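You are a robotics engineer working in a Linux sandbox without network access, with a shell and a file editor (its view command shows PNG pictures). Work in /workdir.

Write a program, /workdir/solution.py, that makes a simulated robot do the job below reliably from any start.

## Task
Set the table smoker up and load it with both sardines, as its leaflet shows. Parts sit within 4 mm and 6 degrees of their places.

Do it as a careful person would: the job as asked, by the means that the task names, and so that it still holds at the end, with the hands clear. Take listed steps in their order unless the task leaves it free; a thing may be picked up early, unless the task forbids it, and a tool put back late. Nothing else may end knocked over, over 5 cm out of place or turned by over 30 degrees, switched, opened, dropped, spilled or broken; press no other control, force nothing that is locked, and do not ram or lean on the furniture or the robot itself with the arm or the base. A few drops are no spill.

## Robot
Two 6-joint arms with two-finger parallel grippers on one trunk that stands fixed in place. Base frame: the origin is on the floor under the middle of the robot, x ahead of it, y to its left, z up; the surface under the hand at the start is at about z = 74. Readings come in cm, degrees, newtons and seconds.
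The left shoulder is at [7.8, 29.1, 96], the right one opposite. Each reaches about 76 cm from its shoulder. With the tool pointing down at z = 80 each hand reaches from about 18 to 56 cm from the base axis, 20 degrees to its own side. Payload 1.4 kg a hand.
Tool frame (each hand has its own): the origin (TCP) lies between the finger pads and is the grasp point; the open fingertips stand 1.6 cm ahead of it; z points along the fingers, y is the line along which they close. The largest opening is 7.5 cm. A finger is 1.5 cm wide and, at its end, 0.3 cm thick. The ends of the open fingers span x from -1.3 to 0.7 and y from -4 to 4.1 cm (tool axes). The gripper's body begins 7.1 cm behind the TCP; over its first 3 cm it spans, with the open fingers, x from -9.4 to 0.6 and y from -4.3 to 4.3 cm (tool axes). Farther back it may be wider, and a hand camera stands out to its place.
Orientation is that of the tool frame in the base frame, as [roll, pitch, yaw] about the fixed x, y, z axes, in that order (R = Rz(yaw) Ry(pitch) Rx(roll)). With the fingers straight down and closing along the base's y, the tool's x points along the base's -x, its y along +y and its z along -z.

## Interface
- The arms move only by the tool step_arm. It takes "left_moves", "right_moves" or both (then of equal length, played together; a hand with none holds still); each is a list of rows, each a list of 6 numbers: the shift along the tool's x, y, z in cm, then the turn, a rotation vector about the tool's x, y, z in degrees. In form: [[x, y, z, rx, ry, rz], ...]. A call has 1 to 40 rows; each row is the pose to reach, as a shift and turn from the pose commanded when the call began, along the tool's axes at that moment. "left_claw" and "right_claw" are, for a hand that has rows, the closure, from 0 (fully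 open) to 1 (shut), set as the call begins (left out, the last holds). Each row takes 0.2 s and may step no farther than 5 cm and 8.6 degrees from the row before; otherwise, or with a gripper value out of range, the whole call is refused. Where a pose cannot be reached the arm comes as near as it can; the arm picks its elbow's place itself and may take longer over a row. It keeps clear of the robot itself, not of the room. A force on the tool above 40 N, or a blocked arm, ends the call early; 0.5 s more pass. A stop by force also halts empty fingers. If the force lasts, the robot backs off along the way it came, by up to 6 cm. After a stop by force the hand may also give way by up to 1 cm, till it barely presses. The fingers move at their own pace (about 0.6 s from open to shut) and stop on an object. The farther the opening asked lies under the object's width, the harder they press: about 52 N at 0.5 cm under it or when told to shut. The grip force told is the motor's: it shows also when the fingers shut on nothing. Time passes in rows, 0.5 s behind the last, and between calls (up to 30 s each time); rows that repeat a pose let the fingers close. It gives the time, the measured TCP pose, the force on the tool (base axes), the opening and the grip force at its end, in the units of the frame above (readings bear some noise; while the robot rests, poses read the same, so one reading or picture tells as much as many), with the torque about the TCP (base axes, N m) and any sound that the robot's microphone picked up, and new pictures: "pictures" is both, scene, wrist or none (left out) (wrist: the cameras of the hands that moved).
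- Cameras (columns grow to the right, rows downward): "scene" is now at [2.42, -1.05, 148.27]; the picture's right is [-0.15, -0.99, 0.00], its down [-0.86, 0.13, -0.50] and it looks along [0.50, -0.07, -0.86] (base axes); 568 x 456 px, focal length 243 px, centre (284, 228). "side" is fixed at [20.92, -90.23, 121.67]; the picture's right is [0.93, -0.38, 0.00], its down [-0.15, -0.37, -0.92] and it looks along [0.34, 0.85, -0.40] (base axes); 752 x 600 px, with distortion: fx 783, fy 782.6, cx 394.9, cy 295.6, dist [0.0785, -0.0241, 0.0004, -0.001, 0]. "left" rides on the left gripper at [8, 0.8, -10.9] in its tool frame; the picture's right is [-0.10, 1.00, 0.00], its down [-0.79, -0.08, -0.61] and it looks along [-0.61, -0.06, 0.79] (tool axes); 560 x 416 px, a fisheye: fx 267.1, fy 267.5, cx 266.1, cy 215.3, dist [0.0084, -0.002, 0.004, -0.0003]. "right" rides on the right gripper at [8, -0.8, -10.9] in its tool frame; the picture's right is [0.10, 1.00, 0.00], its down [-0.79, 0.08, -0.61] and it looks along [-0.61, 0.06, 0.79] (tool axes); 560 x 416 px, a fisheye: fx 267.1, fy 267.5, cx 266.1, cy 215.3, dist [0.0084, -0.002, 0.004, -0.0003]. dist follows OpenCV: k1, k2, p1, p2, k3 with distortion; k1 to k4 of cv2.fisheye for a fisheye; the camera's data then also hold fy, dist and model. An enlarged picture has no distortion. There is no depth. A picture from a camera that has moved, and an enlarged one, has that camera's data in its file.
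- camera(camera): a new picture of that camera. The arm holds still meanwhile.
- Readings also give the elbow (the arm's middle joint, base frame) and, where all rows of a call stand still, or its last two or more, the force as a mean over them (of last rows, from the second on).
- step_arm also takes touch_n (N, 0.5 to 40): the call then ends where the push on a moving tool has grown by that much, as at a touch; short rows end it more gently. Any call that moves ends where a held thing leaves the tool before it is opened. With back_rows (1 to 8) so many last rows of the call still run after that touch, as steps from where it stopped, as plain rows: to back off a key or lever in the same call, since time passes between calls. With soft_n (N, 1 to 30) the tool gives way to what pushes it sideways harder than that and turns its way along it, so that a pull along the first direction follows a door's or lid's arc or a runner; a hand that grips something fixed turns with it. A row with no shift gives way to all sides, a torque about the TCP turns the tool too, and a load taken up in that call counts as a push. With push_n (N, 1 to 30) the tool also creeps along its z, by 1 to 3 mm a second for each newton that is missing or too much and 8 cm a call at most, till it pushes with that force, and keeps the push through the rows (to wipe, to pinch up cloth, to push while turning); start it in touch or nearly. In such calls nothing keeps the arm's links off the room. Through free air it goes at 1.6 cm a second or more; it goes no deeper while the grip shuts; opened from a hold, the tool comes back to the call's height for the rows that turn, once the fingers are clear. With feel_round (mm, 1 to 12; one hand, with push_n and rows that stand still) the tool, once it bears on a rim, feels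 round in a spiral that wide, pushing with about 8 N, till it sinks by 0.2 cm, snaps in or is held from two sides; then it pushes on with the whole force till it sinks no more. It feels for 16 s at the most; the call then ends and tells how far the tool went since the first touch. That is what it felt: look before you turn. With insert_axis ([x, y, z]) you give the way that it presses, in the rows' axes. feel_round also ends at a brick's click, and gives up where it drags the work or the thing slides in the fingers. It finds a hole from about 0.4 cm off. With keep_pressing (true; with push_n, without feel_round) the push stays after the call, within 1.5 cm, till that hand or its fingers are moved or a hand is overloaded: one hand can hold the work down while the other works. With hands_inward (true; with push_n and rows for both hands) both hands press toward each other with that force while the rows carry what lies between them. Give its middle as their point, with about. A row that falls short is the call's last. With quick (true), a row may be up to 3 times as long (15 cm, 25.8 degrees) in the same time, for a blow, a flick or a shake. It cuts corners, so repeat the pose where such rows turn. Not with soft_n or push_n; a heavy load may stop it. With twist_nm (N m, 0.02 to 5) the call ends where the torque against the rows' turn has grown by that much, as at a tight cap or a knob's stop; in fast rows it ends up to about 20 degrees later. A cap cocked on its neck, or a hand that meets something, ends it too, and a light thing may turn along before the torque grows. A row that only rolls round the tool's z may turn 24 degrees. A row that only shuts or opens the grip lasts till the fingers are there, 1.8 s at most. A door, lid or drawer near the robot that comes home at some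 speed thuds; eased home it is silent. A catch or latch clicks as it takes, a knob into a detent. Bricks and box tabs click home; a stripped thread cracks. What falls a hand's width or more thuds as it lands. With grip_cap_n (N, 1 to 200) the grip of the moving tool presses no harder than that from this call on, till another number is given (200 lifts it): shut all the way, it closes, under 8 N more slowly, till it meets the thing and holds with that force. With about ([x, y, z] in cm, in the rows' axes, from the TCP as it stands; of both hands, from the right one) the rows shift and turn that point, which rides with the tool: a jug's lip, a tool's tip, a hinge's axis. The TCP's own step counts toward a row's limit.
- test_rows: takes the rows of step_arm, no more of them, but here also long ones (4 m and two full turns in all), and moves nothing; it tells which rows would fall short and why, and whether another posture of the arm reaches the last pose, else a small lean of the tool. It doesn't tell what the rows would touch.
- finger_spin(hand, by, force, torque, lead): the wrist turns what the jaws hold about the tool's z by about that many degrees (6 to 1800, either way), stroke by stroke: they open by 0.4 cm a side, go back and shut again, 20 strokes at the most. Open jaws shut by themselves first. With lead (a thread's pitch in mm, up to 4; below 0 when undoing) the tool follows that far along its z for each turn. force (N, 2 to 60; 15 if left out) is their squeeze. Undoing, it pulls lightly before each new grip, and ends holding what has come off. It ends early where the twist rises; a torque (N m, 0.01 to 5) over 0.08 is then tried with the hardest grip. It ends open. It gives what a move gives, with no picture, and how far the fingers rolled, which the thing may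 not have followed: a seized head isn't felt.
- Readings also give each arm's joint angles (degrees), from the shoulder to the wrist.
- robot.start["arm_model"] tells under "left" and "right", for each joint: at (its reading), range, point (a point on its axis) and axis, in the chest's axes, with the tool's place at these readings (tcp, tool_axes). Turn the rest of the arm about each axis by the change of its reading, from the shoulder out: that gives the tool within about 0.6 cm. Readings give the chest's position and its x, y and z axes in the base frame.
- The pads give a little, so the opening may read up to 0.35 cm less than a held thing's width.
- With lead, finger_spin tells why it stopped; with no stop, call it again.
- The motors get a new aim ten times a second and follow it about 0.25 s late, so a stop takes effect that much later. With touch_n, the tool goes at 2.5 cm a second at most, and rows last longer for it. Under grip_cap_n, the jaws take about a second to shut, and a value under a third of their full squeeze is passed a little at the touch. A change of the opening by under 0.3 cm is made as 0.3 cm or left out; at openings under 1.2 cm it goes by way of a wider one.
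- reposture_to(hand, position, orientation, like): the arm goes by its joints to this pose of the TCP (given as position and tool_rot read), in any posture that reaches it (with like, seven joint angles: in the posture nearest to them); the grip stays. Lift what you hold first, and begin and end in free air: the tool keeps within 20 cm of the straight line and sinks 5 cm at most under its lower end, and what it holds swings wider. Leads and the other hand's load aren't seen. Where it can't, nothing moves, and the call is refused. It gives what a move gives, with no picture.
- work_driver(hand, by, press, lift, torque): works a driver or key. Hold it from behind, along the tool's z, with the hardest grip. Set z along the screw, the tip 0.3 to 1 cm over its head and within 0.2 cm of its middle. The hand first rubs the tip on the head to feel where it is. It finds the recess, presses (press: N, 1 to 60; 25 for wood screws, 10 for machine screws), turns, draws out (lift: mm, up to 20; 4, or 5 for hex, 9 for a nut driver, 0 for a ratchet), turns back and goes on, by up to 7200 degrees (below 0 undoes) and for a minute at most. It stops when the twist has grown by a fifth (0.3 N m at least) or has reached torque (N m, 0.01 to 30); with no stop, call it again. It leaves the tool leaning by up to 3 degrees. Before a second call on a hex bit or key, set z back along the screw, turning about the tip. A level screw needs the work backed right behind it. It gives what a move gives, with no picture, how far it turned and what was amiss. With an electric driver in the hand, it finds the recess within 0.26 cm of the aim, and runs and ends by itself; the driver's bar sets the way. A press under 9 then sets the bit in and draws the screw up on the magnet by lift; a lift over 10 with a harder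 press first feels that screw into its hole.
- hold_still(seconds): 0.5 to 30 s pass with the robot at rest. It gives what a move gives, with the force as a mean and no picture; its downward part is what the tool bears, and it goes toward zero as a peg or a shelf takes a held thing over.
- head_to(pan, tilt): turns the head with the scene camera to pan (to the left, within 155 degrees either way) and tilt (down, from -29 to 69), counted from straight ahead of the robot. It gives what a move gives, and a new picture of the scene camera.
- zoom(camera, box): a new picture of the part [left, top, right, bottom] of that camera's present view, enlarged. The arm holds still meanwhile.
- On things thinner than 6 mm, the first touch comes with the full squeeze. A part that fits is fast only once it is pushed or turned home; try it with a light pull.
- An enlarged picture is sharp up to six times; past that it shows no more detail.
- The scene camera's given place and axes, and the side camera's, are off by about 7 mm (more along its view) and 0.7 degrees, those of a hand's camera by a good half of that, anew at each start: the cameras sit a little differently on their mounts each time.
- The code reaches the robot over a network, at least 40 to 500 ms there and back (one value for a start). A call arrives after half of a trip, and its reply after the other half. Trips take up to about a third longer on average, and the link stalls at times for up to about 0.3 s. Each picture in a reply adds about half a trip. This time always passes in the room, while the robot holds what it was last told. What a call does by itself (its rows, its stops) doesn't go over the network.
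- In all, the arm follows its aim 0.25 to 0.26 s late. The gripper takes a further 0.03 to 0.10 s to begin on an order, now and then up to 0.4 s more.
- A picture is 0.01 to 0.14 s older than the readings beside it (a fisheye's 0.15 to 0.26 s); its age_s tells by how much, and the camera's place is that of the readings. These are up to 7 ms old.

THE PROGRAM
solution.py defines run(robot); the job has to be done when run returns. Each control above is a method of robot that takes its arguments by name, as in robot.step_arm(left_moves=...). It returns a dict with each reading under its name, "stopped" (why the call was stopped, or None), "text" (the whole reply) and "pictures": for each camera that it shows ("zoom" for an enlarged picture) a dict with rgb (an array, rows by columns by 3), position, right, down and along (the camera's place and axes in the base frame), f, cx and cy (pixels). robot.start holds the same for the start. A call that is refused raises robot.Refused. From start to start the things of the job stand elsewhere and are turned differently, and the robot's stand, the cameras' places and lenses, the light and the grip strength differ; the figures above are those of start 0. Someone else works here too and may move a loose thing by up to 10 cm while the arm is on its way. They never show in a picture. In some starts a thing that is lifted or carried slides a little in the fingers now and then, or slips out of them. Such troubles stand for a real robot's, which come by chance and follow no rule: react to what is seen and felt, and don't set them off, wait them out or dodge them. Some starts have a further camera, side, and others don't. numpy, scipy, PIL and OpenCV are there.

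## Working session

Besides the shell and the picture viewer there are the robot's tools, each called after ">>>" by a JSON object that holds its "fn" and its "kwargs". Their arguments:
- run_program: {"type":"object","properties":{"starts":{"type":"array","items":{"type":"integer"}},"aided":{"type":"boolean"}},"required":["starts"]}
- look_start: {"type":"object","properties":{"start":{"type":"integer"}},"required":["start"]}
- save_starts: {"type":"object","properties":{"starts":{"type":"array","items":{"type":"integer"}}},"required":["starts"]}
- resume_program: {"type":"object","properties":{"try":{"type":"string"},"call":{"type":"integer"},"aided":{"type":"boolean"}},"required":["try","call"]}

Start 0 reads:
clock: 0.0
left_position: [29.71, 15.16, 99.93]
left_tool_rot: [-179.4, -0.2, 179.7]
left_wrist_force: [-0.1, 0.3, -0.7]
left_moment: [0.0, 0.04, -0.03]
left_opening: 7.5
left_grip_force: 0.2
left_joint angles: [27.6, 10.0, 0.0, 89.3, 80.5, 89.4, 27.3]
left_elbow: [11.81, 26.91, 121.99]
right_position: [31.69, -9.94, 96.91]
right_tool_rot: [179.3, -0.1, -179.5]
right_wrist_force: [-0.1, -0.1, -1.3]
right_moment: [0.04, -0.03, 0.0]
right_opening: 7.5
right_grip_force: 0.1
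right_joint angles: [33.4, 19.5, 0.0, 84.1, 76.1, 89.3, 33.0]
right_elbow: [15.02, -24.01, 120.9]
chest position: [-0.0, -0.0, 96.0]
chest axes: [[1.0, 0.0, 0.0], [0.0, 1.0, 0.0], [0.0, 0.0, 1.0]]
head pan, tilt: [-8.4, 59.8]
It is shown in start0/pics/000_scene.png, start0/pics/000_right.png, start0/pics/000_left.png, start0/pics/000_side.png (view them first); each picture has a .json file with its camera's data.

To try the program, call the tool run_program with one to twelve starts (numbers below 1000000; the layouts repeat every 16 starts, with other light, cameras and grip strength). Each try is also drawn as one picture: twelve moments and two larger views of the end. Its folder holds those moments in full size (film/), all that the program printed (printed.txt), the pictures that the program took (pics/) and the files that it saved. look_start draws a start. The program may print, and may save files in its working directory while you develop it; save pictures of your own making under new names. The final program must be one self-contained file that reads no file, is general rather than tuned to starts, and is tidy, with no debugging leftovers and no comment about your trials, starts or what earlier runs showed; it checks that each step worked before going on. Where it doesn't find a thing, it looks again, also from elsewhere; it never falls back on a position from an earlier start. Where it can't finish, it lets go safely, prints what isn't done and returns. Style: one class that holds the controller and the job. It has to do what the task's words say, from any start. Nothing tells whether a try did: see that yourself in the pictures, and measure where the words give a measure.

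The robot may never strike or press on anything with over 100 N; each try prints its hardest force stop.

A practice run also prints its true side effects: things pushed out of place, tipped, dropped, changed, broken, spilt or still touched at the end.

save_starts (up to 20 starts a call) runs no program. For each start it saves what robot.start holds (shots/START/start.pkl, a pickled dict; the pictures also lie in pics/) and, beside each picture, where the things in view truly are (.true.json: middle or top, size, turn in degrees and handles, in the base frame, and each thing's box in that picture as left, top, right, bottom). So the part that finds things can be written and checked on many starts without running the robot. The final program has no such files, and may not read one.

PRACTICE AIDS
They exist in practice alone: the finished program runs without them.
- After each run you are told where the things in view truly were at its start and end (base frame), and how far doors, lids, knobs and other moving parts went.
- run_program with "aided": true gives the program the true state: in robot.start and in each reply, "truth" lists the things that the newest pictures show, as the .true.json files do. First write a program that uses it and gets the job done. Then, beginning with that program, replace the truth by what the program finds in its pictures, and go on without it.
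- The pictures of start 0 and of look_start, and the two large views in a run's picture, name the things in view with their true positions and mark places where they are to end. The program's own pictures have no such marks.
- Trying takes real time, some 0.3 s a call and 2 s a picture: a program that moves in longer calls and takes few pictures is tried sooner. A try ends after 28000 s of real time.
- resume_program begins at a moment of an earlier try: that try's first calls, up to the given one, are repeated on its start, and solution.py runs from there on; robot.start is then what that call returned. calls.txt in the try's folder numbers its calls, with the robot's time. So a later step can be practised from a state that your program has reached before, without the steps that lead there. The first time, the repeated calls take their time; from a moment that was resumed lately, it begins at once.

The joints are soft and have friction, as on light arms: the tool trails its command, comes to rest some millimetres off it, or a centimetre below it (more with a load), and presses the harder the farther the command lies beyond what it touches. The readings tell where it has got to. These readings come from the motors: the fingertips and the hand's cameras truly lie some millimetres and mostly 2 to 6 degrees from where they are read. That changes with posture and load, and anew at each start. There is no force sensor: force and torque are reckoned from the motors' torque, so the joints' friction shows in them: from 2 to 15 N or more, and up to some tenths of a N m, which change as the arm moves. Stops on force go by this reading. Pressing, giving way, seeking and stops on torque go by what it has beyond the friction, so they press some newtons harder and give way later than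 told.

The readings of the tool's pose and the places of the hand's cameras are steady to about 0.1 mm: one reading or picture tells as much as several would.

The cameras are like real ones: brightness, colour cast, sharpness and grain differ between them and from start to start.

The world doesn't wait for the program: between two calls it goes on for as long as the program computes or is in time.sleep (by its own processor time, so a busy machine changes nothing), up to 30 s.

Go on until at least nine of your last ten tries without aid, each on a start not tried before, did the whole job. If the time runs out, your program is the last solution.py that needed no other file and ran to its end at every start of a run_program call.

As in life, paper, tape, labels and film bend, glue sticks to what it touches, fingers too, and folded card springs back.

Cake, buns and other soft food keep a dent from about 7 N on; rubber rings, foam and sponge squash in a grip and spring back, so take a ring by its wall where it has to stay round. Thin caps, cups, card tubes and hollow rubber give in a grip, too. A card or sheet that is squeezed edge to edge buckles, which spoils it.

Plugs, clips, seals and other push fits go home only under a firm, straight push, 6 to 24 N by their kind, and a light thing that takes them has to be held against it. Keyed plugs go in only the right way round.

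```bash
cd /workdir; ls -laR . | head -50; cat start0/pics/*.json; nproc; free -g; python3 -c "import cv2, scipy, numpy; print(cv2.__version__, scipy.__version__, numpy.__version__)"; python3 --version
```

```text
.:
total 16
drwxr-xr-x  4 agent agent 4096 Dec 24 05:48 .
drwxr-xr-x 22 root  root  4096 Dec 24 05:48 ..
drwxr-xr-x  2 agent agent 4096 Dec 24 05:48 pics
drwxr-xr-x  3 agent agent 4096 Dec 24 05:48 start0

./pics:
total 8
drwxr-xr-x 2 agent agent 4096 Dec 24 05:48 .
drwxr-xr-x 4 agent agent 4096 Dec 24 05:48 ..

./start0:
total 12
drwxr-xr-x 3 agent agent 4096 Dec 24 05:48 .
drwxr-xr-x 4 agent agent 4096 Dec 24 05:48 ..
drwxr-xr-x 2 agent agent 4096 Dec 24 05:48 pics

./start0/pics:
total 1684
drwxr-xr-x 2 agent agent   4096 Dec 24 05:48 .
drwxr-xr-x 3 agent agent   4096 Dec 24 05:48 ..
-rw-r--r-- 1 agent agent    271 Jan  1  1970 000_left.json
-rw-r--r-- 1 agent agent 363226 Jan  1  1970 000_left.png
-rw-r--r-- 1 agent agent    271 Jan  1  1970 000_right.json
-rw-r--r-- 1 agent agent 300824 Jan  1  1970 000_right.png
-rw-r--r-- 1 agent agent    194 Jan  1  1970 000_scene.json
-rw-r--r-- 1 agent agent 371294 Jan  1  1970 000_scene.png
-rw-r--r-- 1 agent agent    273 Jan  1  1970 000_side.json
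-rw-r--r-- 1 agent agent 656058 Jan  1  1970 000_side.png
{"position": [21.83, 16.07, 110.93], "right": [0.1027, 0.9947, -0.0105], "down": [0.7886, -0.075, 0.6103], "along": [0.6062, -0.071, -0.7921], "f": 267.1, "cx": 266.1, "cy": 215.3, "fy": 267.5, "dist": [0.0084, -0.002, 0.004, -0.0003], "model": "fisheye", "age_s": 0.241}{"position": [23.67, -10.95, 107.92], "right": [-0.1058, 0.9943, 0.0131], "down": [0.7876, 0.0757, 0.6116], "along": [0.6071, 0.0751, -0.791], "f": 267.1, "cx": 266.1, "cy": 215.3, "fy": 267.5, "dist": [0.0084, -0.002, 0.004, -0.0003], "model": "fisheye", "age_s": 0.169}{"position": [2.42, -1.05, 148.27], "right": [-0.1469, -0.9891, 0.0], "down": [-0.8552, 0.127, -0.5025], "along": [0.497, -0.0738, -0.8646], "f": 242.6, "cx": 284.0, "cy": 228.0, "age_s": 0.037}{"position": [20.92, -90.23, 121.67], "right": [0.927, -0.375, 0.0], "down": [-0.1502, -0.3713, -0.9163], "along": [0.3436, 0.8494, -0.4005], "f": 783.0, "cx": 394.9, "cy": 295.6, "fy": 782.6, "dist": [0.0785, -0.0241, 0.0004, -0.001, 0], "model": "radial", "age_s": 0.077}2
               total        used        free      shared  buff/cache   available
Mem:               3           0           3           0           0           3
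Swap:              0           0           0
4.12.0 1.16.1 2.3.5
Python 3.13.15
```

View /workdir/start0/pics/000_scene.png

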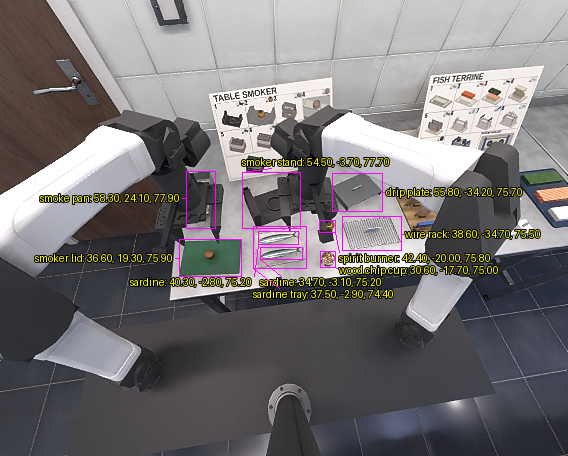

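View /workdir/start0/pics/000_side.png

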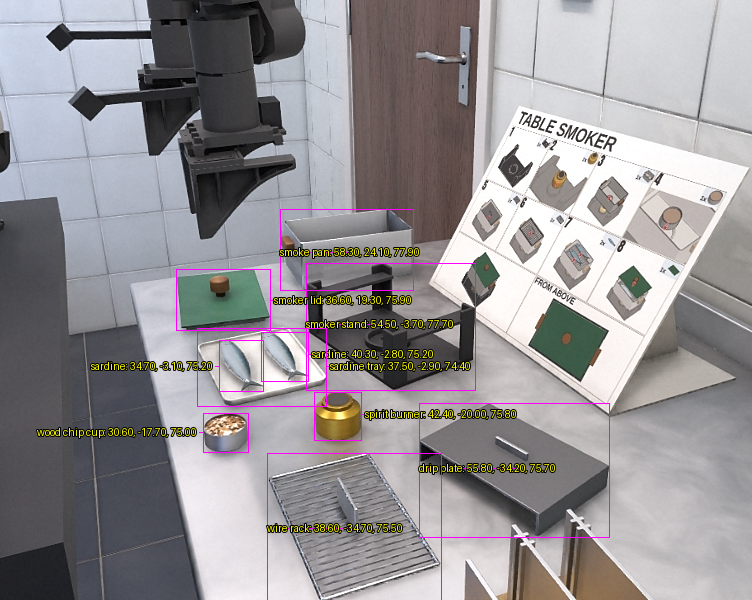

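View /workdir/start0/pics/000_left.png

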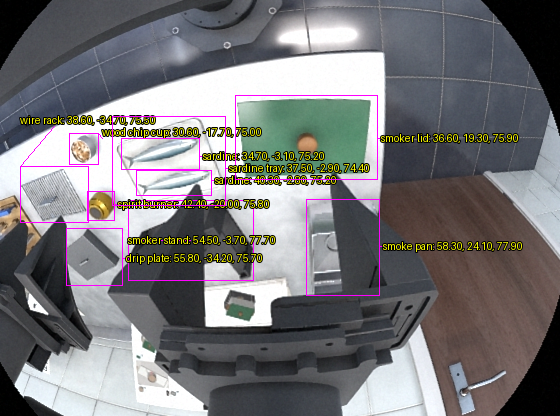

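View /workdir/start0/pics/000_right.png

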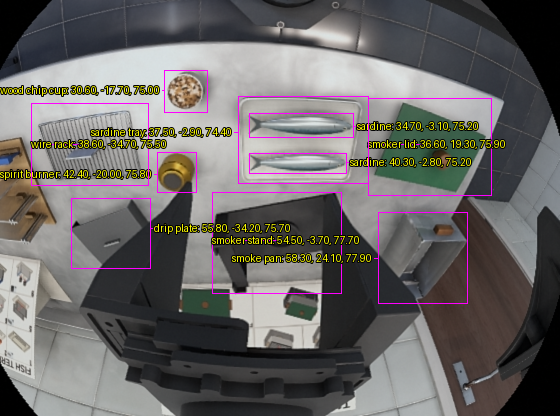

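>>> {"fn": "save_starts", "kwargs": {"starts": [0,1,2,3,4,5,6,7,8,9,10,11,12,13,14,15]}}

```text
shots/0: start.pkl, pics/000_scene.true.json, pics/000_right.true.json, pics/000_left.true.json, pics/000_side.true.json
shots/1: start.pkl, pics/000_scene.true.json, pics/000_right.true.json, pics/000_left.true.json, pics/000_side.true.json
shots/2: start.pkl, pics/000_scene.true.json, pics/000_right.true.json, pics/000_left.true.json, pics/000_side.true.json
shots/3: start.pkl, pics/000_scene.true.json, pics/000_right.true.json, pics/000_left.true.json, pics/000_side.true.json
shots/4: start.pkl, pics/000_scene.true.json, pics/000_right.true.json, pics/000_left.true.json, pics/000_side.true.json
shots/5: start.pkl, pics/000_scene.true.json, pics/000_right.true.json, pics/000_left.true.json, pics/000_side.true.json
shots/6: start.pkl, pics/000_scene.true.json, pics/000_right.true.json, pics/000_left.true.json, pics/000_side.true.json
shots/7: start.pkl, pics/000_scene.true.json, pics/000_right.true.json, pics/000_left.true.json, pics/000_side.true.json
shots/8: start.pkl, pics/000_scene.true.json, pics/000_right.true.json, pics/000_left.true.json, pics/000_side.true.json
shots/9: start.pkl, pics/000_scene.true.json, pics/000_right.true.json, pics/000_left.true.json, pics/000_side.true.json
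shots/10: start.pkl, pics/000_scene.true.json, pics/000_right.true.json, pics/000_left.true.json, pics/000_side.true.json
shots/11: start.pkl, pics/000_scene.true.json, pics/000_right.true.json, pics/000_left.true.json, pics/000_side.true.json
shots/12: start.pkl, pics/000_scene.true.json, pics/000_right.true.json, pics/000_left.true.json, pics/000_side.true.json
shots/13: start.pkl, pics/000_scene.true.json, pics/000_right.true.json, pics/000_left.true.json, pics/000_side.true.json
shots/14: start.pkl, pics/000_scene.true.json, pics/000_right.true.json, pics/000_left.true.json, pics/000_side.true.json
shots/15: start.pkl, pics/000_scene.true.json, pics/000_right.true.json, pics/000_left.true.json, pics/000_side.true.json
```

```bash
cd /workdir; ls -R shots/0; cat shots/0/pics/000_scene.true.json; echo; python3 -c "
import pickle
d=pickle.load(open('shots/0/start.pkl','rb'))
for k,v in d.items():
    if k=='pictures':
        for c,p in v.items(): print(c,{a:(b.shape if a=='rgb' else b) for a,b in p.items()})
    else: print(k,':',v)
"
```

```text
shots/0:
pics
start.pkl

shots/0/pics:
000_left.json
000_left.png
000_left.true.json
000_right.json
000_right.png
000_right.true.json
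000_scene.json
000_scene.png
000_scene.true.json
000_side.json
000_side.png
000_side.true.json
{"time_s": 0.0, "things": [{"name": "smoker stand", "centre": [54.5, -3.7, 77.7], "size": [19.6, 12.8, 7.4], "yaw": 105.0, "tilt": 0, "foot_top_z": [74.0, 81.4], "box": [242, 172, 300, 228]}, {"name": "spirit burner", "centre": [42.4, -20.0, 75.8], "size": [5.0, 5.0, 3.6], "yaw": -109.0, "tilt": 0, "foot_top_z": [74.0, 77.6], "box": [319, 220, 335, 232]}, {"name": "smoke pan", "centre": [58.3, 24.1, 77.9], "size": [21.2, 11.6, 7.8], "yaw": -1.0, "tilt": 0, "foot_top_z": [74.0, 81.8], "box": [186, 171, 215, 228]}, {"name": "wood chip cup", "centre": [30.6, -17.7, 75.0], "size": [4.5, 4.5, 2.0], "yaw": -75.0, "tilt": 0, "foot_top_z": [74.0, 76.0], "box": [320, 251, 335, 267]}, {"name": "drip plate", "centre": [55.8, -34.2, 75.7], "size": [15.3, 10.6, 3.4], "yaw": -70.0, "tilt": 0, "foot_top_z": [74.0, 77.4], "box": [332, 173, 382, 211]}, {"name": "wire rack", "centre": [38.6, -34.7, 75.5], "size": [17.4, 10.6, 3.0], "yaw": 91.0, "tilt": 0, "foot_top_z": [74.0, 77.0], "box": [342, 216, 401, 250]}, {"name": "sardine", "centre": [34.7, -3.1, 75.2], "size": [13.6, 2.8, 1.6], "yaw": -87.0, "tilt": 0, "foot_top_z": [74.4, 76.0], "box": [260, 247, 302, 259]}, {"name": "sardine", "centre": [40.3, -2.8, 75.2], "size": [13.6, 2.8, 1.6], "yaw": -87.0, "tilt": 0, "foot_top_z": [74.4, 76.0], "box": [258, 231, 298, 244]}, {"name": "smoker lid", "centre": [36.6, 19.3, 75.9], "size": [18.8, 12.0, 3.8], "yaw": -96.0, "tilt": 0, "foot_top_z": [74.0, 77.8], "box": [179, 239, 241, 276]}, {"name": "sardine tray", "centre": [37.5, -2.9, 74.4], "size": [16.0, 12.5, 0.9], "yaw": -87.0, "tilt": 0, "foot_top_z": [74.0, 74.9], "box": [253, 226, 306, 268]}]}
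stopped : None
text : clock: 0.0
left_position: [29.71, 15.16, 99.93]
left_tool_rot: [-179.4, -0.2, 179.7]
left_wrist_force: [-0.1, 0.3, -0.7]
left_moment: [0.0, 0.04, -0.03]
left_opening: 7.5
left_grip_force: 0.2
left_joint angles: [27.6, 10.0, 0.0, 89.3, 80.5, 89.4, 27.3]
left_elbow: [11.81, 26.91, 121.99]
right_position: [31.69, -9.94, 96.91]
right_tool_rot: [179.3, -0.1, -179.5]
right_wrist_force: [-0.1, -0.1, -1.3]
right_moment: [0.04, -0.03, 0.0]
right_opening: 7.5
right_grip_force: 0.1
right_joint angles: [33.4, 19.5, 0.0, 84.1, 76.1, 89.3, 33.0]
right_elbow: [15.02, -24.01, 120.9]
chest position: [-0.0, -0.0, 96.0]
chest axes: [[1.0, 0.0, 0.0], [0.0, 1.0, 0.0], [0.0, 0.0, 1.0]]
head pan, tilt: [-8.4, 59.8]
clock : 0.0
left_position : [29.71, 15.16, 99.93]
left_tool_rot : [-179.4, -0.2, 179.7]
left_wrist_force : [-0.1, 0.3, -0.7]
left_moment : [0.0, 0.04, -0.03]
left_opening : 7.5
left_grip_force : 0.2
left_joint angles : [27.6, 10.0, 0.0, 89.3, 80.5, 89.4, 27.3]
left_elbow : [11.81, 26.91, 121.99]
right_position : [31.69, -9.94, 96.91]
right_tool_rot : [179.3, -0.1, -179.5]
right_wrist_force : [-0.1, -0.1, -1.3]
right_moment : [0.04, -0.03, 0.0]
right_opening : 7.5
right_grip_force : 0.1
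right_joint angles : [33.4, 19.5, 0.0, 84.1, 76.1, 89.3, 33.0]
right_elbow : [15.02, -24.01, 120.9]
chest position : [-0.0, -0.0, 96.0]
chest axes : [[1.0, 0.0, 0.0], [0.0, 1.0, 0.0], [0.0, 0.0, 1.0]]
head pan, tilt : [-8.4, 59.8]
scene {'position': array([  2.42,  -1.05, 148.27]), 'right': array([-0.1469, -0.9891,  0.    ]), 'down': array([-0.8552,  0.127 , -0.5025]), 'along': array([ 0.497 , -0.0738, -0.8646]), 'f': 242.6, 'cx': 284.0, 'cy': 228.0, 'age_s': 0.037, 'rgb': (456, 568, 3)}
right {'position': array([ 23.67, -10.95, 107.92]), 'right': array([-0.1058,  0.9943,  0.0131]), 'down': array([0.7876, 0.0757, 0.6116]), 'along': array([ 0.6071,  0.0751, -0.791 ]), 'f': 267.1, 'cx': 266.1, 'cy': 215.3, 'fy': 267.5, 'dist': array([ 0.0084, -0.002 ,  0.004 , -0.0003]), 'model': 'fisheye', 'age_s': 0.169, 'rgb': (416, 560, 3)}
left {'position': array([ 21.83,  16.07, 110.93]), 'right': array([ 0.1027,  0.9947, -0.0105]), 'down': array([ 0.7886, -0.075 ,  0.6103]), 'along': array([ 0.6062, -0.071 , -0.7921]), 'f': 267.1, 'cx': 266.1, 'cy': 215.3, 'fy': 267.5, 'dist': array([ 0.0084, -0.002 ,  0.004 , -0.0003]), 'model': 'fisheye', 'age_s': 0.241, 'rgb': (416, 560, 3)}
side {'position': array([ 20.92, -90.23, 121.67]), 'right': array([ 0.927, -0.375,  0.   ]), 'down': array([-0.1502, -0.3713, -0.9163]), 'along': array([ 0.3436,  0.8494, -0.4005]), 'f': 783.0, 'cx': 394.9, 'cy': 295.6, 'fy': 782.6, 'dist': array([ 0.0785, -0.0241,  0.0004, -0.001 ,  0.    ]), 'model': 'radial', 'age_s': 0.077, 'rgb': (600, 752, 3)}
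arm_model : {'left': {'at': [27.55, 10.03, 0.0, 89.31, 80.54, 89.38, 27.26], 'range': [[-148.0, 173.0], [-88.0, 118.0], [0.0, 0.0], [2.0, 175.0], [-88.0, 88.0], [2.0, 178.0], [-118.0, 118.0]], 'point': [[6.0, 30.0, -4.09], [7.77, 29.07, 0.0], [7.77, 29.07, 0.0], [11.85, 26.95, 26.0], [34.14, 15.31, 27.94], [37.66, 13.48, 20.55], [34.15, 15.27, 17.01]], 'axis': [[0.0, 0.0, -1.0], [0.4626, 0.8866, 0.0], [0.0, 0.0, 0.0], [0.4626, 0.8866, 0.0], [0.4626, 0.8866, 0.0], [0.8866, -0.4626, 0.0021], [0.0031, 0.0106, 0.9999]], 'slides': [False, False, False, False, False, False, False], 'tcp': [29.71, 15.15, 3.93], 'tool_axes': [[-1.0, 0.0051, 0.0031], [0.005, 0.9999, -0.0106], [-0.0031, -0.0106, -0.9999]]}, 'right': {'at': [33.44, 19.53, 0.0, 84.1, 76.06, 89.35, 32.96], 'range': [[-148.0, 173.0], [-88.0, 118.0], [0.0, 0.0], [2.0, 175.0], [-88.0, 88.0], [2.0, 178.0], [-118.0, 118.0]], 'point': [[6.0, -30.0, -4.09], [7.67, -28.9, 0.0], [7.67, -28.9, 0.0], [15.03, -24.03, 24.88], [36.08, -10.13, 24.94], [39.41, -7.93, 17.56], [36.11, -10.07, 14.01]], 'axis': [[0.0, 0.0, 1.0], [-0.5511, 0.8344, 0.0], [0.0, 0.0, 0.0], [-0.5511, 0.8344, 0.0], [-0.5511, 0.8344, 0.0], [-0.8344, -0.5511, -0.0055], [-0.0017, 0.0125, -0.9999]], 'slides': [False, False, False, False, False, False, False], 'tcp': [31.69, -9.94, 0.92], 'tool_axes': [[-1.0, -0.0086, 0.0016], [-0.0085, 0.9999, 0.0126], [-0.0017, 0.0125, -0.9999]]}}
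```

```bash
cd /workdir; python3 -c "
import json,glob
for s in range(16):
    print('START',s)
    seen={}
    for c in ['scene','side','left','right']:
        try: t=json.load(open(f'shots/{s}/pics/000_{c}.true.json'))
        except Exception as e: print(' no',c); continue
        if s==0 and c=='scene': print(type(t))
"; ls shots/*/pics | head -40
```

```text
START 0
<class 'dict'>
START 1
START 2
START 3
START 4
START 5
START 6
START 7
START 8
START 9
START 10
START 11
START 12
START 13
START 14
START 15
shots/0/pics:
000_left.json
000_left.png
000_left.true.json
000_right.json
000_right.png
000_right.true.json
000_scene.json
000_scene.png
000_scene.true.json
000_side.json
000_side.png
000_side.true.json

shots/1/pics:
000_left.json
000_left.png
000_left.true.json
000_right.json
000_right.png
000_right.true.json
000_scene.json
000_scene.png
000_scene.true.json
000_side.json
000_side.png
000_side.true.json

shots/10/pics:
000_left.json
000_left.png
000_left.true.json
000_right.json
000_right.png
000_right.true.json
000_scene.json
000_scene.png
000_scene.true.json
000_side.json
000_side.png
```

```bash
cd /workdir; cat > truth.py <<'E'
import json,glob,pickle
def truth(s):
    out=[]
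    for c in ['scene','side','left','right']:
        try: t=json.load(open(f'/workdir/shots/{s}/pics/000_{c}.true.json'))
        except Exception as e: continue
        for th in t['things']:
            if not any(o['name']==th['name'] and o['centre']==th['centre'] for o in out): out.append(th)
    return out
if __name__=='__main__':
  for s in range(16):
    d=pickle.load(open(f'shots/{s}/start.pkl','rb'))
    print('START',s, d['left_position'],d['right_position'],d['chest position'],d['head pan, tilt'],d['pictures']['scene']['position'],d['pictures']['scene']['f'],list(d['pictures']))
    for th in sorted(truth(s),key=lambda t:t['name']):
        print('   %-15s'%th['name'],th['centre'],th['size'],th['yaw'],th['foot_top_z'],{k:v for k,v in th.items() if k not in('name','centre','size','yaw','foot_top_z','box','tilt')})
E
python3 truth.py
```

```text
START 0 [29.71, 15.16, 99.93] [31.69, -9.94, 96.91] [-0.0, -0.0, 96.0] [-8.4, 59.8] [  2.42  -1.05 148.27] 242.6 ['scene', 'right', 'left', 'side']
   drip plate      [55.8, -34.2, 75.7] [15.3, 10.6, 3.4] -70.0 [74.0, 77.4] {}
   sardine         [34.7, -3.1, 75.2] [13.6, 2.8, 1.6] -87.0 [74.4, 76.0] {}
   sardine         [40.3, -2.8, 75.2] [13.6, 2.8, 1.6] -87.0 [74.4, 76.0] {}
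   sardine tray    [37.5, -2.9, 74.4] [16.0, 12.5, 0.9] -87.0 [74.0, 74.9] {}
   smoke pan       [58.3, 24.1, 77.9] [21.2, 11.6, 7.8] -1.0 [74.0, 81.8] {}
   smoker lid      [36.6, 19.3, 75.9] [18.8, 12.0, 3.8] -96.0 [74.0, 77.8] {}
   smoker stand    [54.5, -3.7, 77.7] [19.6, 12.8, 7.4] 105.0 [74.0, 81.4] {}
   spirit burner   [42.4, -20.0, 75.8] [5.0, 5.0, 3.6] -109.0 [74.0, 77.6] {}
   wire rack       [38.6, -34.7, 75.5] [17.4, 10.6, 3.0] 91.0 [74.0, 77.0] {}
   wood chip cup   [30.6, -17.7, 75.0] [4.5, 4.5, 2.0] -75.0 [74.0, 76.0] {}
START 1 [32.33, 22.67, 96.73] [26.79, -5.76, 99.54] [0.02, -0.02, 96.01] [13.8, 61.6] [  2.06   1.64 148.05] 236.0 ['scene', 'right', 'left', 'side']
   drip plate      [57.3, -21.0, 75.7] [15.3, 10.6, 3.4] 109.0 [74.0, 77.4] {}
   end wall        [37.2, -39.0, 78.5] [5.2, 0.4, 7.4] -90.0 [74.8, 82.2] {}
   sardine         [27.9, 9.9, 75.2] [13.6, 2.8, 1.6] -86.0 [74.4, 76.0] {}
   sardine         [33.5, 10.3, 75.2] [13.6, 2.8, 1.6] -86.0 [74.4, 76.0] {}
   sardine tray    [30.7, 10.1, 74.4] [16.0, 12.5, 0.9] -86.0 [74.0, 74.9] {}
   smoke pan       [47.6, 28.9, 77.9] [21.2, 11.6, 7.8] -88.0 [74.0, 81.8] {}
   smoker lid      [28.1, 34.5, 75.9] [18.8, 12.0, 3.8] -85.0 [74.0, 77.8] {}
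   smoker stand    [51.6, 5.2, 77.7] [19.6, 12.8, 7.4] -83.0 [74.0, 81.4] {}
   spirit burner   [38.2, -6.0, 75.8] [5.0, 5.0, 3.6] -178.0 [74.0, 77.6] {}
   wall clamp      [32.4, -38.3, 76.5] [1.2, 7.8, 3.4] 0.0 [74.8, 78.2] {}
   wire rack       [39.1, -19.8, 75.5] [17.4, 10.6, 3.0] -176.0 [74.0, 77.0] {}
   wood chip cup   [30.9, -6.2, 75.0] [4.5, 4.5, 2.0] -163.0 [74.0, 76.0] {}
START 2 [30.3, 13.98, 99.79] [30.11, -14.16, 96.93] [-0.01, 0.0, 96.01] [-1.4, 61.9] [  2.23  -0.16 148.01] 247.2 ['scene', 'right', 'left', 'side']
   drip plate      [52.0, -28.1, 75.7] [15.3, 10.6, 3.4] -163.0 [74.0, 77.4] {}
   end wall        [37.2, -49.0, 78.5] [5.2, 0.4, 7.4] -90.0 [74.8, 82.2] {}
   long wall       [42.0, -53.5, 78.5] [18.2, 1.2, 7.4] -90.0 [74.8, 82.2] {}
   sardine         [26.3, 1.8, 75.2] [13.6, 2.8, 1.6] -90.0 [74.4, 76.0] {}
   sardine         [31.9, 1.8, 75.2] [13.6, 2.8, 1.6] -90.0 [74.4, 76.0] {}
   sardine tray    [29.1, 1.8, 74.4] [16.0, 12.5, 0.9] -90.0 [74.0, 74.9] {}
   smoke pan       [45.0, 23.3, 77.9] [21.2, 11.6, 7.8] -99.0 [74.0, 81.8] {}
   smoker lid      [28.2, 21.9, 75.9] [18.8, 12.0, 3.8] -84.0 [74.0, 77.8] {}
   smoker stand    [50.1, -5.3, 77.7] [19.6, 12.8, 7.4] 116.0 [74.0, 81.4] {}
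   spirit burner   [35.4, -12.3, 75.8] [5.0, 5.0, 3.6] -86.0 [74.0, 77.6] {}
   wall clamp      [32.4, -48.3, 76.5] [1.2, 7.8, 3.4] 0.0 [74.8, 78.2] {}
   wire rack       [31.6, -31.2, 75.5] [17.4, 10.6, 3.0] -115.0 [74.0, 77.0] {}
   wood chip cup   [27.3, -11.8, 75.0] [4.5, 4.5, 2.0] -71.0 [74.0, 76.0] {}
START 3 [33.88, 20.32, 96.76] [26.5, -7.04, 101.2] [-0.01, 0.01, 96.0] [1.8, 62.5] [  2.14   0.21 147.95] 261.0 ['scene', 'right', 'left', 'side']
   drip plate      [40.2, -23.9, 75.7] [15.3, 10.6, 3.4] 94.0 [74.0, 77.4] {}
   end wall        [37.2, -44.0, 78.5] [5.2, 0.4, 7.4] -90.0 [74.8, 82.2] {}
   sardine         [28.1, -1.2, 75.2] [13.6, 2.8, 1.6] -100.0 [74.4, 76.0] {}
   sardine         [33.6, -2.2, 75.2] [13.6, 2.8, 1.6] -100.0 [74.4, 76.0] {}
   sardine tray    [30.9, -1.7, 74.4] [16.0, 12.5, 0.9] -100.0 [74.0, 74.9] {}
   smoke pan       [52.1, 30.2, 77.9] [21.2, 11.6, 7.8] 82.0 [74.0, 81.8] {}
   smoker lid      [34.4, 29.5, 75.9] [18.8, 12.0, 3.8] 73.0 [74.0, 77.8] {}
   smoker stand    [47.2, 4.9, 77.7] [19.6, 12.8, 7.4] -94.0 [74.0, 81.4] {}
   spirit burner   [48.2, -11.0, 75.8] [5.0, 5.0, 3.6] 172.0 [74.0, 77.6] {}
   wall clamp      [32.4, -43.3, 76.5] [1.2, 7.8, 3.4] 0.0 [74.8, 78.2] {}
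   wire rack       [26.2, -21.5, 75.5] [17.4, 10.6, 3.0] -98.0 [74.0, 77.0] {}
   wood chip cup   [57.3, -15.6, 75.0] [4.5, 4.5, 2.0] 163.0 [74.0, 76.0] {}
START 4 [30.23, 13.78, 100.42] [32.04, -9.23, 96.96] [0.01, -0.02, 96.01] [-0.8, 58.9] [ 2.6000e+00 -1.0000e-01  1.4838e+02] 228.9 ['scene', 'right', 'left', 'side']
   drip plate      [60.3, -26.1, 75.7] [15.3, 10.6, 3.4] -94.0 [74.0, 77.4] {}
   end wall        [42.2, -49.0, 78.5] [5.2, 0.4, 7.4] -90.0 [74.8, 82.2] {}
   sardine         [30.8, 1.1, 75.2] [13.6, 2.8, 1.6] -86.0 [74.4, 76.0] {}
   sardine         [36.4, 1.5, 75.2] [13.6, 2.8, 1.6] -86.0 [74.4, 76.0] {}
   sardine tray    [33.6, 1.3, 74.4] [16.0, 12.5, 0.9] -86.0 [74.0, 74.9] {}
   smoke pan       [56.1, 24.6, 77.9] [21.2, 11.6, 7.8] -89.0 [74.0, 81.8] {}
   smoker lid      [40.0, 21.9, 75.9] [18.8, 12.0, 3.8] -92.0 [74.0, 77.8] {}
   smoker stand    [55.1, 2.7, 77.7] [19.6, 12.8, 7.4] 179.0 [74.0, 81.4] {}
   spirit burner   [46.9, -9.7, 75.8] [5.0, 5.0, 3.6] -128.0 [74.0, 77.6] {}
   wall clamp      [37.4, -48.3, 76.5] [1.2, 7.8, 3.4] 0.0 [74.8, 78.2] {}
   wire rack       [33.8, -30.1, 75.5] [17.4, 10.6, 3.0] -100.0 [74.0, 77.0] {}
   wood chip cup   [31.5, -12.7, 75.0] [4.5, 4.5, 2.0] 39.0 [74.0, 76.0] {}
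START 5 [32.42, 22.79, 96.78] [26.46, -7.18, 96.8] [-0.01, 0.01, 96.03] [6.1, 62.6] [  2.1    0.72 147.94] 275.7 ['scene', 'right', 'left', 'side']
   drip plate      [50.3, -24.8, 75.7] [15.3, 10.6, 3.4] -22.0 [74.0, 77.4] {}
   end wall        [37.2, -44.0, 78.5] [5.2, 0.4, 7.4] -90.0 [74.8, 82.2] {}
   sardine         [30.1, 8.7, 75.2] [13.6, 2.8, 1.6] -92.0 [74.4, 76.0] {}
   sardine         [35.7, 8.6, 75.2] [13.6, 2.8, 1.6] -92.0 [74.4, 76.0] {}
   sardine tray    [32.9, 8.7, 74.4] [16.0, 12.5, 0.9] -92.0 [74.0, 74.9] {}
   smoke pan       [48.9, 29.2, 77.9] [21.2, 11.6, 7.8] -88.0 [74.0, 81.8] {}
   smoker lid      [29.2, 28.1, 75.9] [18.8, 12.0, 3.8] -88.0 [74.0, 77.8] {}
   smoker stand    [52.0, 5.3, 77.7] [19.6, 12.8, 7.4] -82.0 [74.0, 81.4] {}
   spirit burner   [37.8, -9.2, 75.8] [5.0, 5.0, 3.6] 150.0 [74.0, 77.6] {}
   wall clamp      [32.4, -43.3, 76.5] [1.2, 7.8, 3.4] 0.0 [74.8, 78.2] {}
   wire rack       [30.3, -25.1, 75.5] [17.4, 10.6, 3.0] -5.0 [74.0, 77.0] {}
   wood chip cup   [26.2, -4.3, 75.0] [4.5, 4.5, 2.0] -155.0 [74.0, 76.0] {}
START 6 [30.16, 25.74, 99.1] [26.82, -4.79, 96.81] [-0.0, -0.0, 95.99] [5.7, 59.4] [  2.52   0.71 148.33] 218.7 ['scene', 'right', 'left', 'side']
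   drip plate      [54.6, -24.3, 75.7] [15.3, 10.6, 3.4] 42.0 [74.0, 77.4] {}
   sardine         [31.8, 8.2, 75.2] [13.6, 2.8, 1.6] -85.0 [74.4, 76.0] {}
   sardine         [37.4, 8.7, 75.2] [13.6, 2.8, 1.6] -85.0 [74.4, 76.0] {}
   sardine tray    [34.6, 8.5, 74.4] [16.0, 12.5, 0.9] -85.0 [74.0, 74.9] {}
   smoke pan       [56.7, 30.1, 77.9] [21.2, 11.6, 7.8] -78.0 [74.0, 81.8] {}
   smoker lid      [34.0, 30.2, 75.9] [18.8, 12.0, 3.8] 90.0 [74.0, 77.8] {}
   smoker stand    [53.9, 6.4, 77.7] [19.6, 12.8, 7.4] -98.0 [74.0, 81.4] {}
   spirit burner   [38.7, -7.0, 75.8] [5.0, 5.0, 3.6] -95.0 [74.0, 77.6] {}
   wall clamp      [37.4, -43.3, 76.5] [1.2, 7.8, 3.4] 0.0 [74.8, 78.2] {}
   wire rack       [35.5, -24.5, 75.5] [17.4, 10.6, 3.0] -84.0 [74.0, 77.0] {}
   wood chip cup   [29.2, -7.0, 75.0] [4.5, 4.5, 2.0] -117.0 [74.0, 76.0] {}
START 7 [26.63, 6.43, 96.92] [33.61, -20.54, 96.94] [-0.01, -0.01, 96.01] [-7.9, 59.3] [  2.49  -0.98 148.34] 260.9 ['scene', 'right', 'left', 'side']
   draining rack   [44.6, -58.5, 75.0] [20.0, 19.0, 2.0] -90.0 [74.0, 76.0] {}
   drip plate      [55.5, -38.6, 75.7] [15.3, 10.6, 3.4] -3.0 [74.0, 77.4] {}
   end wall        [42.2, -54.0, 78.5] [5.2, 0.4, 7.4] -90.0 [74.8, 82.2] {}
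   long wall       [47.0, -58.5, 78.5] [18.2, 1.2, 7.4] -90.0 [74.8, 82.2] {}
   sardine         [35.4, -3.7, 75.2] [13.6, 2.8, 1.6] -85.0 [74.4, 76.0] {}
   sardine         [40.9, -3.3, 75.2] [13.6, 2.8, 1.6] -85.0 [74.4, 76.0] {}
   sardine tray    [38.2, -3.5, 74.4] [16.0, 12.5, 0.9] -85.0 [74.0, 74.9] {}
   smoke pan       [54.3, 14.2, 77.9] [21.2, 11.6, 7.8] 174.0 [74.0, 81.8] {}
   smoker lid      [35.4, 17.7, 75.9] [18.8, 12.0, 3.8] -91.0 [74.0, 77.8] {}
   smoker stand    [58.2, -7.9, 77.7] [19.6, 12.8, 7.4] -89.0 [74.0, 81.4] {}
   spirit burner   [52.6, -24.5, 75.8] [5.0, 5.0, 3.6] -10.0 [74.0, 77.6] {}
   wall clamp      [37.4, -53.3, 76.5] [1.2, 7.8, 3.4] 0.0 [74.8, 78.2] {}
   wire rack       [34.9, -32.2, 75.5] [17.4, 10.6, 3.0] -107.0 [74.0, 77.0] {}
   wood chip cup   [42.0, -16.6, 75.0] [4.5, 4.5, 2.0] -67.0 [74.0, 76.0] {}
START 8 [31.07, 24.51, 96.75] [28.41, -42.49, 96.63] [0.0, -0.01, 96.0] [2.6, 57.4] [  2.79   0.34 148.58] 253.4 ['scene', 'right', 'left', 'side']
   draining rack   [39.6, -48.5, 75.0] [20.0, 19.0, 2.0] -90.0 [74.0, 76.0] {}
   drip plate      [52.2, -23.5, 75.7] [15.3, 10.6, 3.4] 6.0 [74.0, 77.4] {}
   end wall        [37.2, -44.0, 78.5] [5.2, 0.4, 7.4] -90.0 [74.8, 82.2] {}
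   end wall        [37.2, -53.0, 78.5] [5.2, 0.4, 7.4] -90.0 [74.8, 82.2] {}
   long wall       [42.0, -48.5, 78.5] [18.2, 1.2, 7.4] -90.0 [74.8, 82.2] {}
   long wall       [46.8, -48.5, 78.5] [18.2, 1.2, 7.4] -90.0 [74.8, 82.2] {}
   sardine         [29.1, 6.3, 75.2] [13.6, 2.8, 1.6] -91.0 [74.4, 76.0] {}
   sardine         [34.7, 6.2, 75.2] [13.6, 2.8, 1.6] -91.0 [74.4, 76.0] {}
   smoke pan       [53.0, 26.9, 77.9] [21.2, 11.6, 7.8] -93.0 [74.0, 81.8] {}
   smoker lid      [36.8, 27.3, 75.9] [18.8, 12.0, 3.8] -90.0 [74.0, 77.8] {}
   smoker stand    [50.9, 3.8, 77.7] [19.6, 12.8, 7.4] -94.0 [74.0, 81.4] {}
   spirit burner   [35.7, -9.0, 75.8] [5.0, 5.0, 3.6] -126.0 [74.0, 77.6] {}
   wall clamp      [32.4, -43.3, 76.5] [1.2, 7.8, 3.4] 0.0 [74.8, 78.2] {}
   wall clamp      [32.4, -53.7, 76.5] [1.2, 7.8, 3.4] 0.0 [74.8, 78.2] {}
   wire rack       [31.2, -26.6, 75.5] [17.4, 10.6, 3.0] -120.0 [74.0, 77.0] {}
   wood chip cup   [51.7, -12.7, 75.0] [4.5, 4.5, 2.0] -82.0 [74.0, 76.0] {}
START 9 [29.62, 15.35, 101.09] [31.94, -9.47, 96.96] [0.02, -0.01, 96.0] [1.6, 57.8] [  2.74   0.2  148.52] 251.4 ['scene', 'right', 'left', 'side']
   drip plate      [59.9, -22.4, 75.7] [15.3, 10.6, 3.4] -3.0 [74.0, 77.4] {}
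   end wall        [47.2, -44.0, 78.5] [5.2, 0.4, 7.4] -90.0 [74.8, 82.2] {}
   sardine         [37.6, 5.9, 75.2] [13.6, 2.8, 1.6] -84.0 [74.4, 76.0] {}
   sardine         [43.2, 6.4, 75.2] [13.6, 2.8, 1.6] -84.0 [74.4, 76.0] {}
   sardine tray    [40.4, 6.2, 74.4] [16.0, 12.5, 0.9] -84.0 [74.0, 74.9] {}
   smoke pan       [58.0, 28.6, 77.9] [21.2, 11.6, 7.8] -94.0 [74.0, 81.8] {}
   smoker lid      [39.8, 29.5, 75.9] [18.8, 12.0, 3.8] -173.0 [74.0, 77.8] {}
   smoker stand    [58.1, 1.2, 77.7] [19.6, 12.8, 7.4] 97.0 [74.0, 81.4] {}
   spirit burner   [45.1, -7.8, 75.8] [5.0, 5.0, 3.6] -102.0 [74.0, 77.6] {}
   wall clamp      [42.4, -43.3, 76.5] [1.2, 7.8, 3.4] 0.0 [74.8, 78.2] {}
   wire rack       [42.8, -24.7, 75.5] [17.4, 10.6, 3.0] -85.0 [74.0, 77.0] {}
   wood chip cup   [36.2, -7.9, 75.0] [4.5, 4.5, 2.0] 71.0 [74.0, 76.0] {}
START 10 [31.45, 10.47, 97.09] [30.32, -13.48, 99.17] [-0.02, 0.01, 96.01] [-10.0, 59.3] [  2.45  -1.24 148.33] 222.7 ['scene', 'right', 'left', 'side']
   drip plate      [57.5, -34.7, 75.7] [15.3, 10.6, 3.4] -44.0 [74.0, 77.4] {}
   sardine         [36.4, -2.8, 75.2] [13.6, 2.8, 1.6] -95.0 [74.4, 76.0] {}
   sardine         [42.0, -3.3, 75.2] [13.6, 2.8, 1.6] -95.0 [74.4, 76.0] {}
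   sardine tray    [39.2, -3.1, 74.4] [16.0, 12.5, 0.9] -95.0 [74.0, 74.9] {}
   smoke pan       [59.8, 18.3, 77.9] [21.2, 11.6, 7.8] -78.0 [74.0, 81.8] {}
   smoker lid      [41.8, 17.8, 75.9] [18.8, 12.0, 3.8] -104.0 [74.0, 77.8] {}
   smoker stand    [59.7, -6.7, 77.7] [19.6, 12.8, 7.4] -91.0 [74.0, 81.4] {}
   spirit burner   [46.1, -17.8, 75.8] [5.0, 5.0, 3.6] -91.0 [74.0, 77.6] {}
   wire rack       [38.7, -30.8, 75.5] [17.4, 10.6, 3.0] -88.0 [74.0, 77.0] {}
   wood chip cup   [37.5, -17.5, 75.0] [4.5, 4.5, 2.0] -79.0 [74.0, 76.0] {}
START 11 [30.38, 13.8, 96.77] [30.6, -12.8, 96.88] [-0.01, -0.01, 96.0] [2.0, 58.1] [  2.71   0.25 148.49] 243.5 ['scene', 'right', 'left', 'side']
   drip plate      [61.6, -24.4, 75.7] [15.3, 10.6, 3.4] -89.0 [74.0, 77.4] {}
   end wall        [47.2, -49.0, 78.5] [5.2, 0.4, 7.4] -90.0 [74.8, 82.2] {}
   sardine         [42.1, 1.9, 75.2] [13.6, 2.8, 1.6] -84.0 [74.4, 76.0] {}
   sardine         [47.6, 2.4, 75.2] [13.6, 2.8, 1.6] -84.0 [74.4, 76.0] {}
   sardine tray    [44.8, 2.2, 74.4] [16.0, 12.5, 0.9] -84.0 [74.0, 74.9] {}
   smoke pan       [54.7, 23.9, 77.9] [21.2, 11.6, 7.8] -93.0 [74.0, 81.8] {}
   smoker lid      [38.5, 22.5, 75.9] [18.8, 12.0, 3.8] -83.0 [74.0, 77.8] {}
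   smoker stand    [62.3, -0.5, 77.7] [19.6, 12.8, 7.4] -87.0 [74.0, 81.4] {}
   spirit burner   [46.4, -11.7, 75.8] [5.0, 5.0, 3.6] -91.0 [74.0, 77.6] {}
   wall clamp      [42.4, -48.3, 76.5] [1.2, 7.8, 3.4] 0.0 [74.8, 78.2] {}
   wire rack       [39.7, -28.8, 75.5] [17.4, 10.6, 3.0] -82.0 [74.0, 77.0] {}
   wood chip cup   [37.2, -12.9, 75.0] [4.5, 4.5, 2.0] -75.0 [74.0, 76.0] {}
START 12 [29.88, 14.74, 96.77] [30.98, -11.89, 96.87] [0.01, 0.01, 95.99] [2.6, 60.2] [  2.45   0.32 148.23] 260.0 ['scene', 'right', 'left', 'side']
   drip plate      [62.9, -29.6, 75.7] [15.3, 10.6, 3.4] -110.0 [74.0, 77.4] {}
   end wall        [42.2, -49.0, 78.5] [5.2, 0.4, 7.4] -90.0 [74.8, 82.2] {}
   sardine         [34.2, 1.5, 75.2] [13.6, 2.8, 1.6] -92.0 [74.4, 76.0] {}
   sardine         [39.8, 1.3, 75.2] [13.6, 2.8, 1.6] -92.0 [74.4, 76.0] {}
   sardine tray    [37.0, 1.4, 74.4] [16.0, 12.5, 0.9] -92.0 [74.0, 74.9] {}
   smoke pan       [53.1, 23.1, 77.9] [21.2, 11.6, 7.8] -73.0 [74.0, 81.8] {}
   smoker lid      [33.6, 24.1, 75.9] [18.8, 12.0, 3.8] -72.0 [74.0, 77.8] {}
   smoker stand    [55.0, -5.6, 77.7] [19.6, 12.8, 7.4] -99.0 [74.0, 81.4] {}
   spirit burner   [41.8, -15.8, 75.8] [5.0, 5.0, 3.6] -71.0 [74.0, 77.6] {}
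   wall clamp      [37.4, -48.3, 76.5] [1.2, 7.8, 3.4] 0.0 [74.8, 78.2] {}
   wire rack       [42.0, -32.1, 75.5] [17.4, 10.6, 3.0] -93.0 [74.0, 77.0] {}
   wood chip cup   [32.6, -17.0, 75.0] [4.5, 4.5, 2.0] -137.0 [74.0, 76.0] {}
START 13 [31.98, 23.43, 96.74] [26.59, -6.85, 96.78] [0.02, -0.0, 96.02] [5.4, 60.8] [  2.35   0.66 148.15] 213.1 ['scene', 'right', 'left', 'side']
   drip plate      [63.0, -30.8, 75.7] [15.3, 10.6, 3.4] -72.0 [74.0, 77.4] {}
   end wall        [42.2, -44.0, 78.5] [5.2, 0.4, 7.4] -90.0 [74.8, 82.2] {}
   sardine         [32.4, 5.9, 75.2] [13.6, 2.8, 1.6] -90.0 [74.4, 76.0] {}
   sardine         [38.0, 5.9, 75.2] [13.6, 2.8, 1.6] -90.0 [74.4, 76.0] {}
   sardine tray    [35.2, 5.9, 74.4] [16.0, 12.5, 0.9] -90.0 [74.0, 74.9] {}
   smoke pan       [51.3, 29.4, 77.9] [21.2, 11.6, 7.8] -86.0 [74.0, 81.8] {}
   smoker lid      [35.5, 26.5, 75.9] [18.8, 12.0, 3.8] -91.0 [74.0, 77.8] {}
   smoker stand    [52.0, 4.6, 77.7] [19.6, 12.8, 7.4] -98.0 [74.0, 81.4] {}
   spirit burner   [48.1, -12.6, 75.8] [5.0, 5.0, 3.6] 22.0 [74.0, 77.6] {}
   wall clamp      [37.4, -43.3, 76.5] [1.2, 7.8, 3.4] 0.0 [74.8, 78.2] {}
   wire rack       [36.1, -23.5, 75.5] [17.4, 10.6, 3.0] -84.0 [74.0, 77.0] {}
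   wood chip cup   [29.2, -7.1, 75.0] [4.5, 4.5, 2.0] -95.0 [74.0, 76.0] {}
START 14 [29.79, 15.63, 101.63] [34.33, -19.27, 96.81] [0.01, 0.01, 96.01] [-6.0, 59.5] [  2.5   -0.75 148.31] 227.3 ['scene', 'right', 'left', 'side']
   drip plate      [55.0, -25.6, 75.7] [15.3, 10.6, 3.4] 171.0 [74.0, 77.4] {}
   end wall        [42.2, -54.0, 78.5] [5.2, 0.4, 7.4] -90.0 [74.8, 82.2] {}
   long wall       [47.0, -58.5, 78.5] [18.2, 1.2, 7.4] -90.0 [74.8, 82.2] {}
   sardine         [32.1, -2.1, 75.2] [13.6, 2.8, 1.6] -90.0 [74.4, 76.0] {}
   sardine         [37.7, -2.1, 75.2] [13.6, 2.8, 1.6] -90.0 [74.4, 76.0] {}
   sardine tray    [34.9, -2.1, 74.4] [16.0, 12.5, 0.9] -90.0 [74.0, 74.9] {}
   smoke pan       [55.3, 18.1, 77.9] [21.2, 11.6, 7.8] -79.0 [74.0, 81.8] {}
   smoker lid      [35.3, 17.3, 75.9] [18.8, 12.0, 3.8] -89.0 [74.0, 77.8] {}
   smoker stand    [52.0, -6.0, 77.7] [19.6, 12.8, 7.4] -84.0 [74.0, 81.4] {}
   spirit burner   [40.6, -16.3, 75.8] [5.0, 5.0, 3.6] -90.0 [74.0, 77.6] {}
   wall clamp      [37.4, -53.3, 76.5] [1.2, 7.8, 3.4] 0.0 [74.8, 78.2] {}
   wire rack       [34.9, -35.8, 75.5] [17.4, 10.6, 3.0] -25.0 [74.0, 77.0] {}
   wood chip cup   [33.3, -21.1, 75.0] [4.5, 4.5, 2.0] 170.0 [74.0, 76.0] {}
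START 15 [27.61, 19.1, 102.43] [27.76, -43.47, 96.54] [-0.02, 0.01, 96.01] [-1.8, 53.1] [  3.29  -0.25 149.15] 258.9 ['scene', 'right', 'left', 'side']
   draining rack   [44.6, -53.5, 75.0] [20.0, 19.0, 2.0] -90.0 [74.0, 76.0] {}
   drip plate      [54.1, -24.7, 75.7] [15.3, 10.6, 3.4] -82.0 [74.0, 77.4] {}
   end wall        [42.2, -49.0, 78.5] [5.2, 0.4, 7.4] -90.0 [74.8, 82.2] {}
   end wall        [42.2, -58.0, 78.5] [5.2, 0.4, 7.4] -90.0 [74.8, 82.2] {}
   long wall       [47.0, -53.5, 78.5] [18.2, 1.2, 7.4] -90.0 [74.8, 82.2] {}
   sardine         [29.6, 5.5, 75.2] [13.6, 2.8, 1.6] -90.0 [74.4, 76.0] {}
   sardine         [35.2, 5.5, 75.2] [13.6, 2.8, 1.6] -90.0 [74.4, 76.0] {}
   sardine tray    [32.4, 5.5, 74.4] [16.0, 12.5, 0.9] -90.0 [74.0, 74.9] {}
   smoke pan       [52.1, 24.0, 77.9] [21.2, 11.6, 7.8] -92.0 [74.0, 81.8] {}
   smoker lid      [33.9, 25.5, 75.9] [18.8, 12.0, 3.8] -93.0 [74.0, 77.8] {}
   smoker stand    [54.2, 1.4, 77.7] [19.6, 12.8, 7.4] -180.0 [74.0, 81.4] {}
   spirit burner   [43.1, -11.6, 75.8] [5.0, 5.0, 3.6] 19.0 [74.0, 77.6] {}
   wall clamp      [37.4, -48.3, 76.5] [1.2, 7.8, 3.4] 0.0 [74.8, 78.2] {}
   wall clamp      [37.4, -58.7, 76.5] [1.2, 7.8, 3.4] 0.0 [74.8, 78.2] {}
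   wire rack       [36.2, -29.5, 75.5] [17.4, 10.6, 3.0] -65.0 [74.0, 77.0] {}
   wood chip cup   [31.8, -11.1, 75.0] [4.5, 4.5, 2.0] 33.0 [74.0, 76.0] {}
```

```bash
cd /workdir; mkdir -p v; python3 -c "
import cv2,numpy as np
for k in range(2):
  ims=[cv2.imread(f'shots/{s}/pics/000_scene.png') for s in range(8*k,8*k+8)]
  print([i.shape for i in ims])
  ims=[cv2.resize(i,(568,456)) for i in ims]
  cv2.imwrite(f'v/sc{k}.png',np.vstack([np.hstack(ims[:3]),np.hstack(ims[3:6]),np.hstack(ims[6:8]+[ims[0]*0])]))
im=cv2.imread('shots/0/pics/000_side.png')
cv2.imwrite('v/leaf.png',cv2.resize(im[90:420,420:752],None,fx=4,fy=4,interpolation=cv2.INTER_CUBIC))
"
```

```text
[(456, 568, 3), (456, 568, 3), (456, 568, 3), (456, 568, 3), (456, 568, 3), (456, 568, 3), (456, 568, 3), (456, 568, 3)]
[(456, 568, 3), (456, 568, 3), (456, 568, 3), (456, 568, 3), (456, 568, 3), (456, 568, 3), (456, 568, 3), (456, 568, 3)]
```

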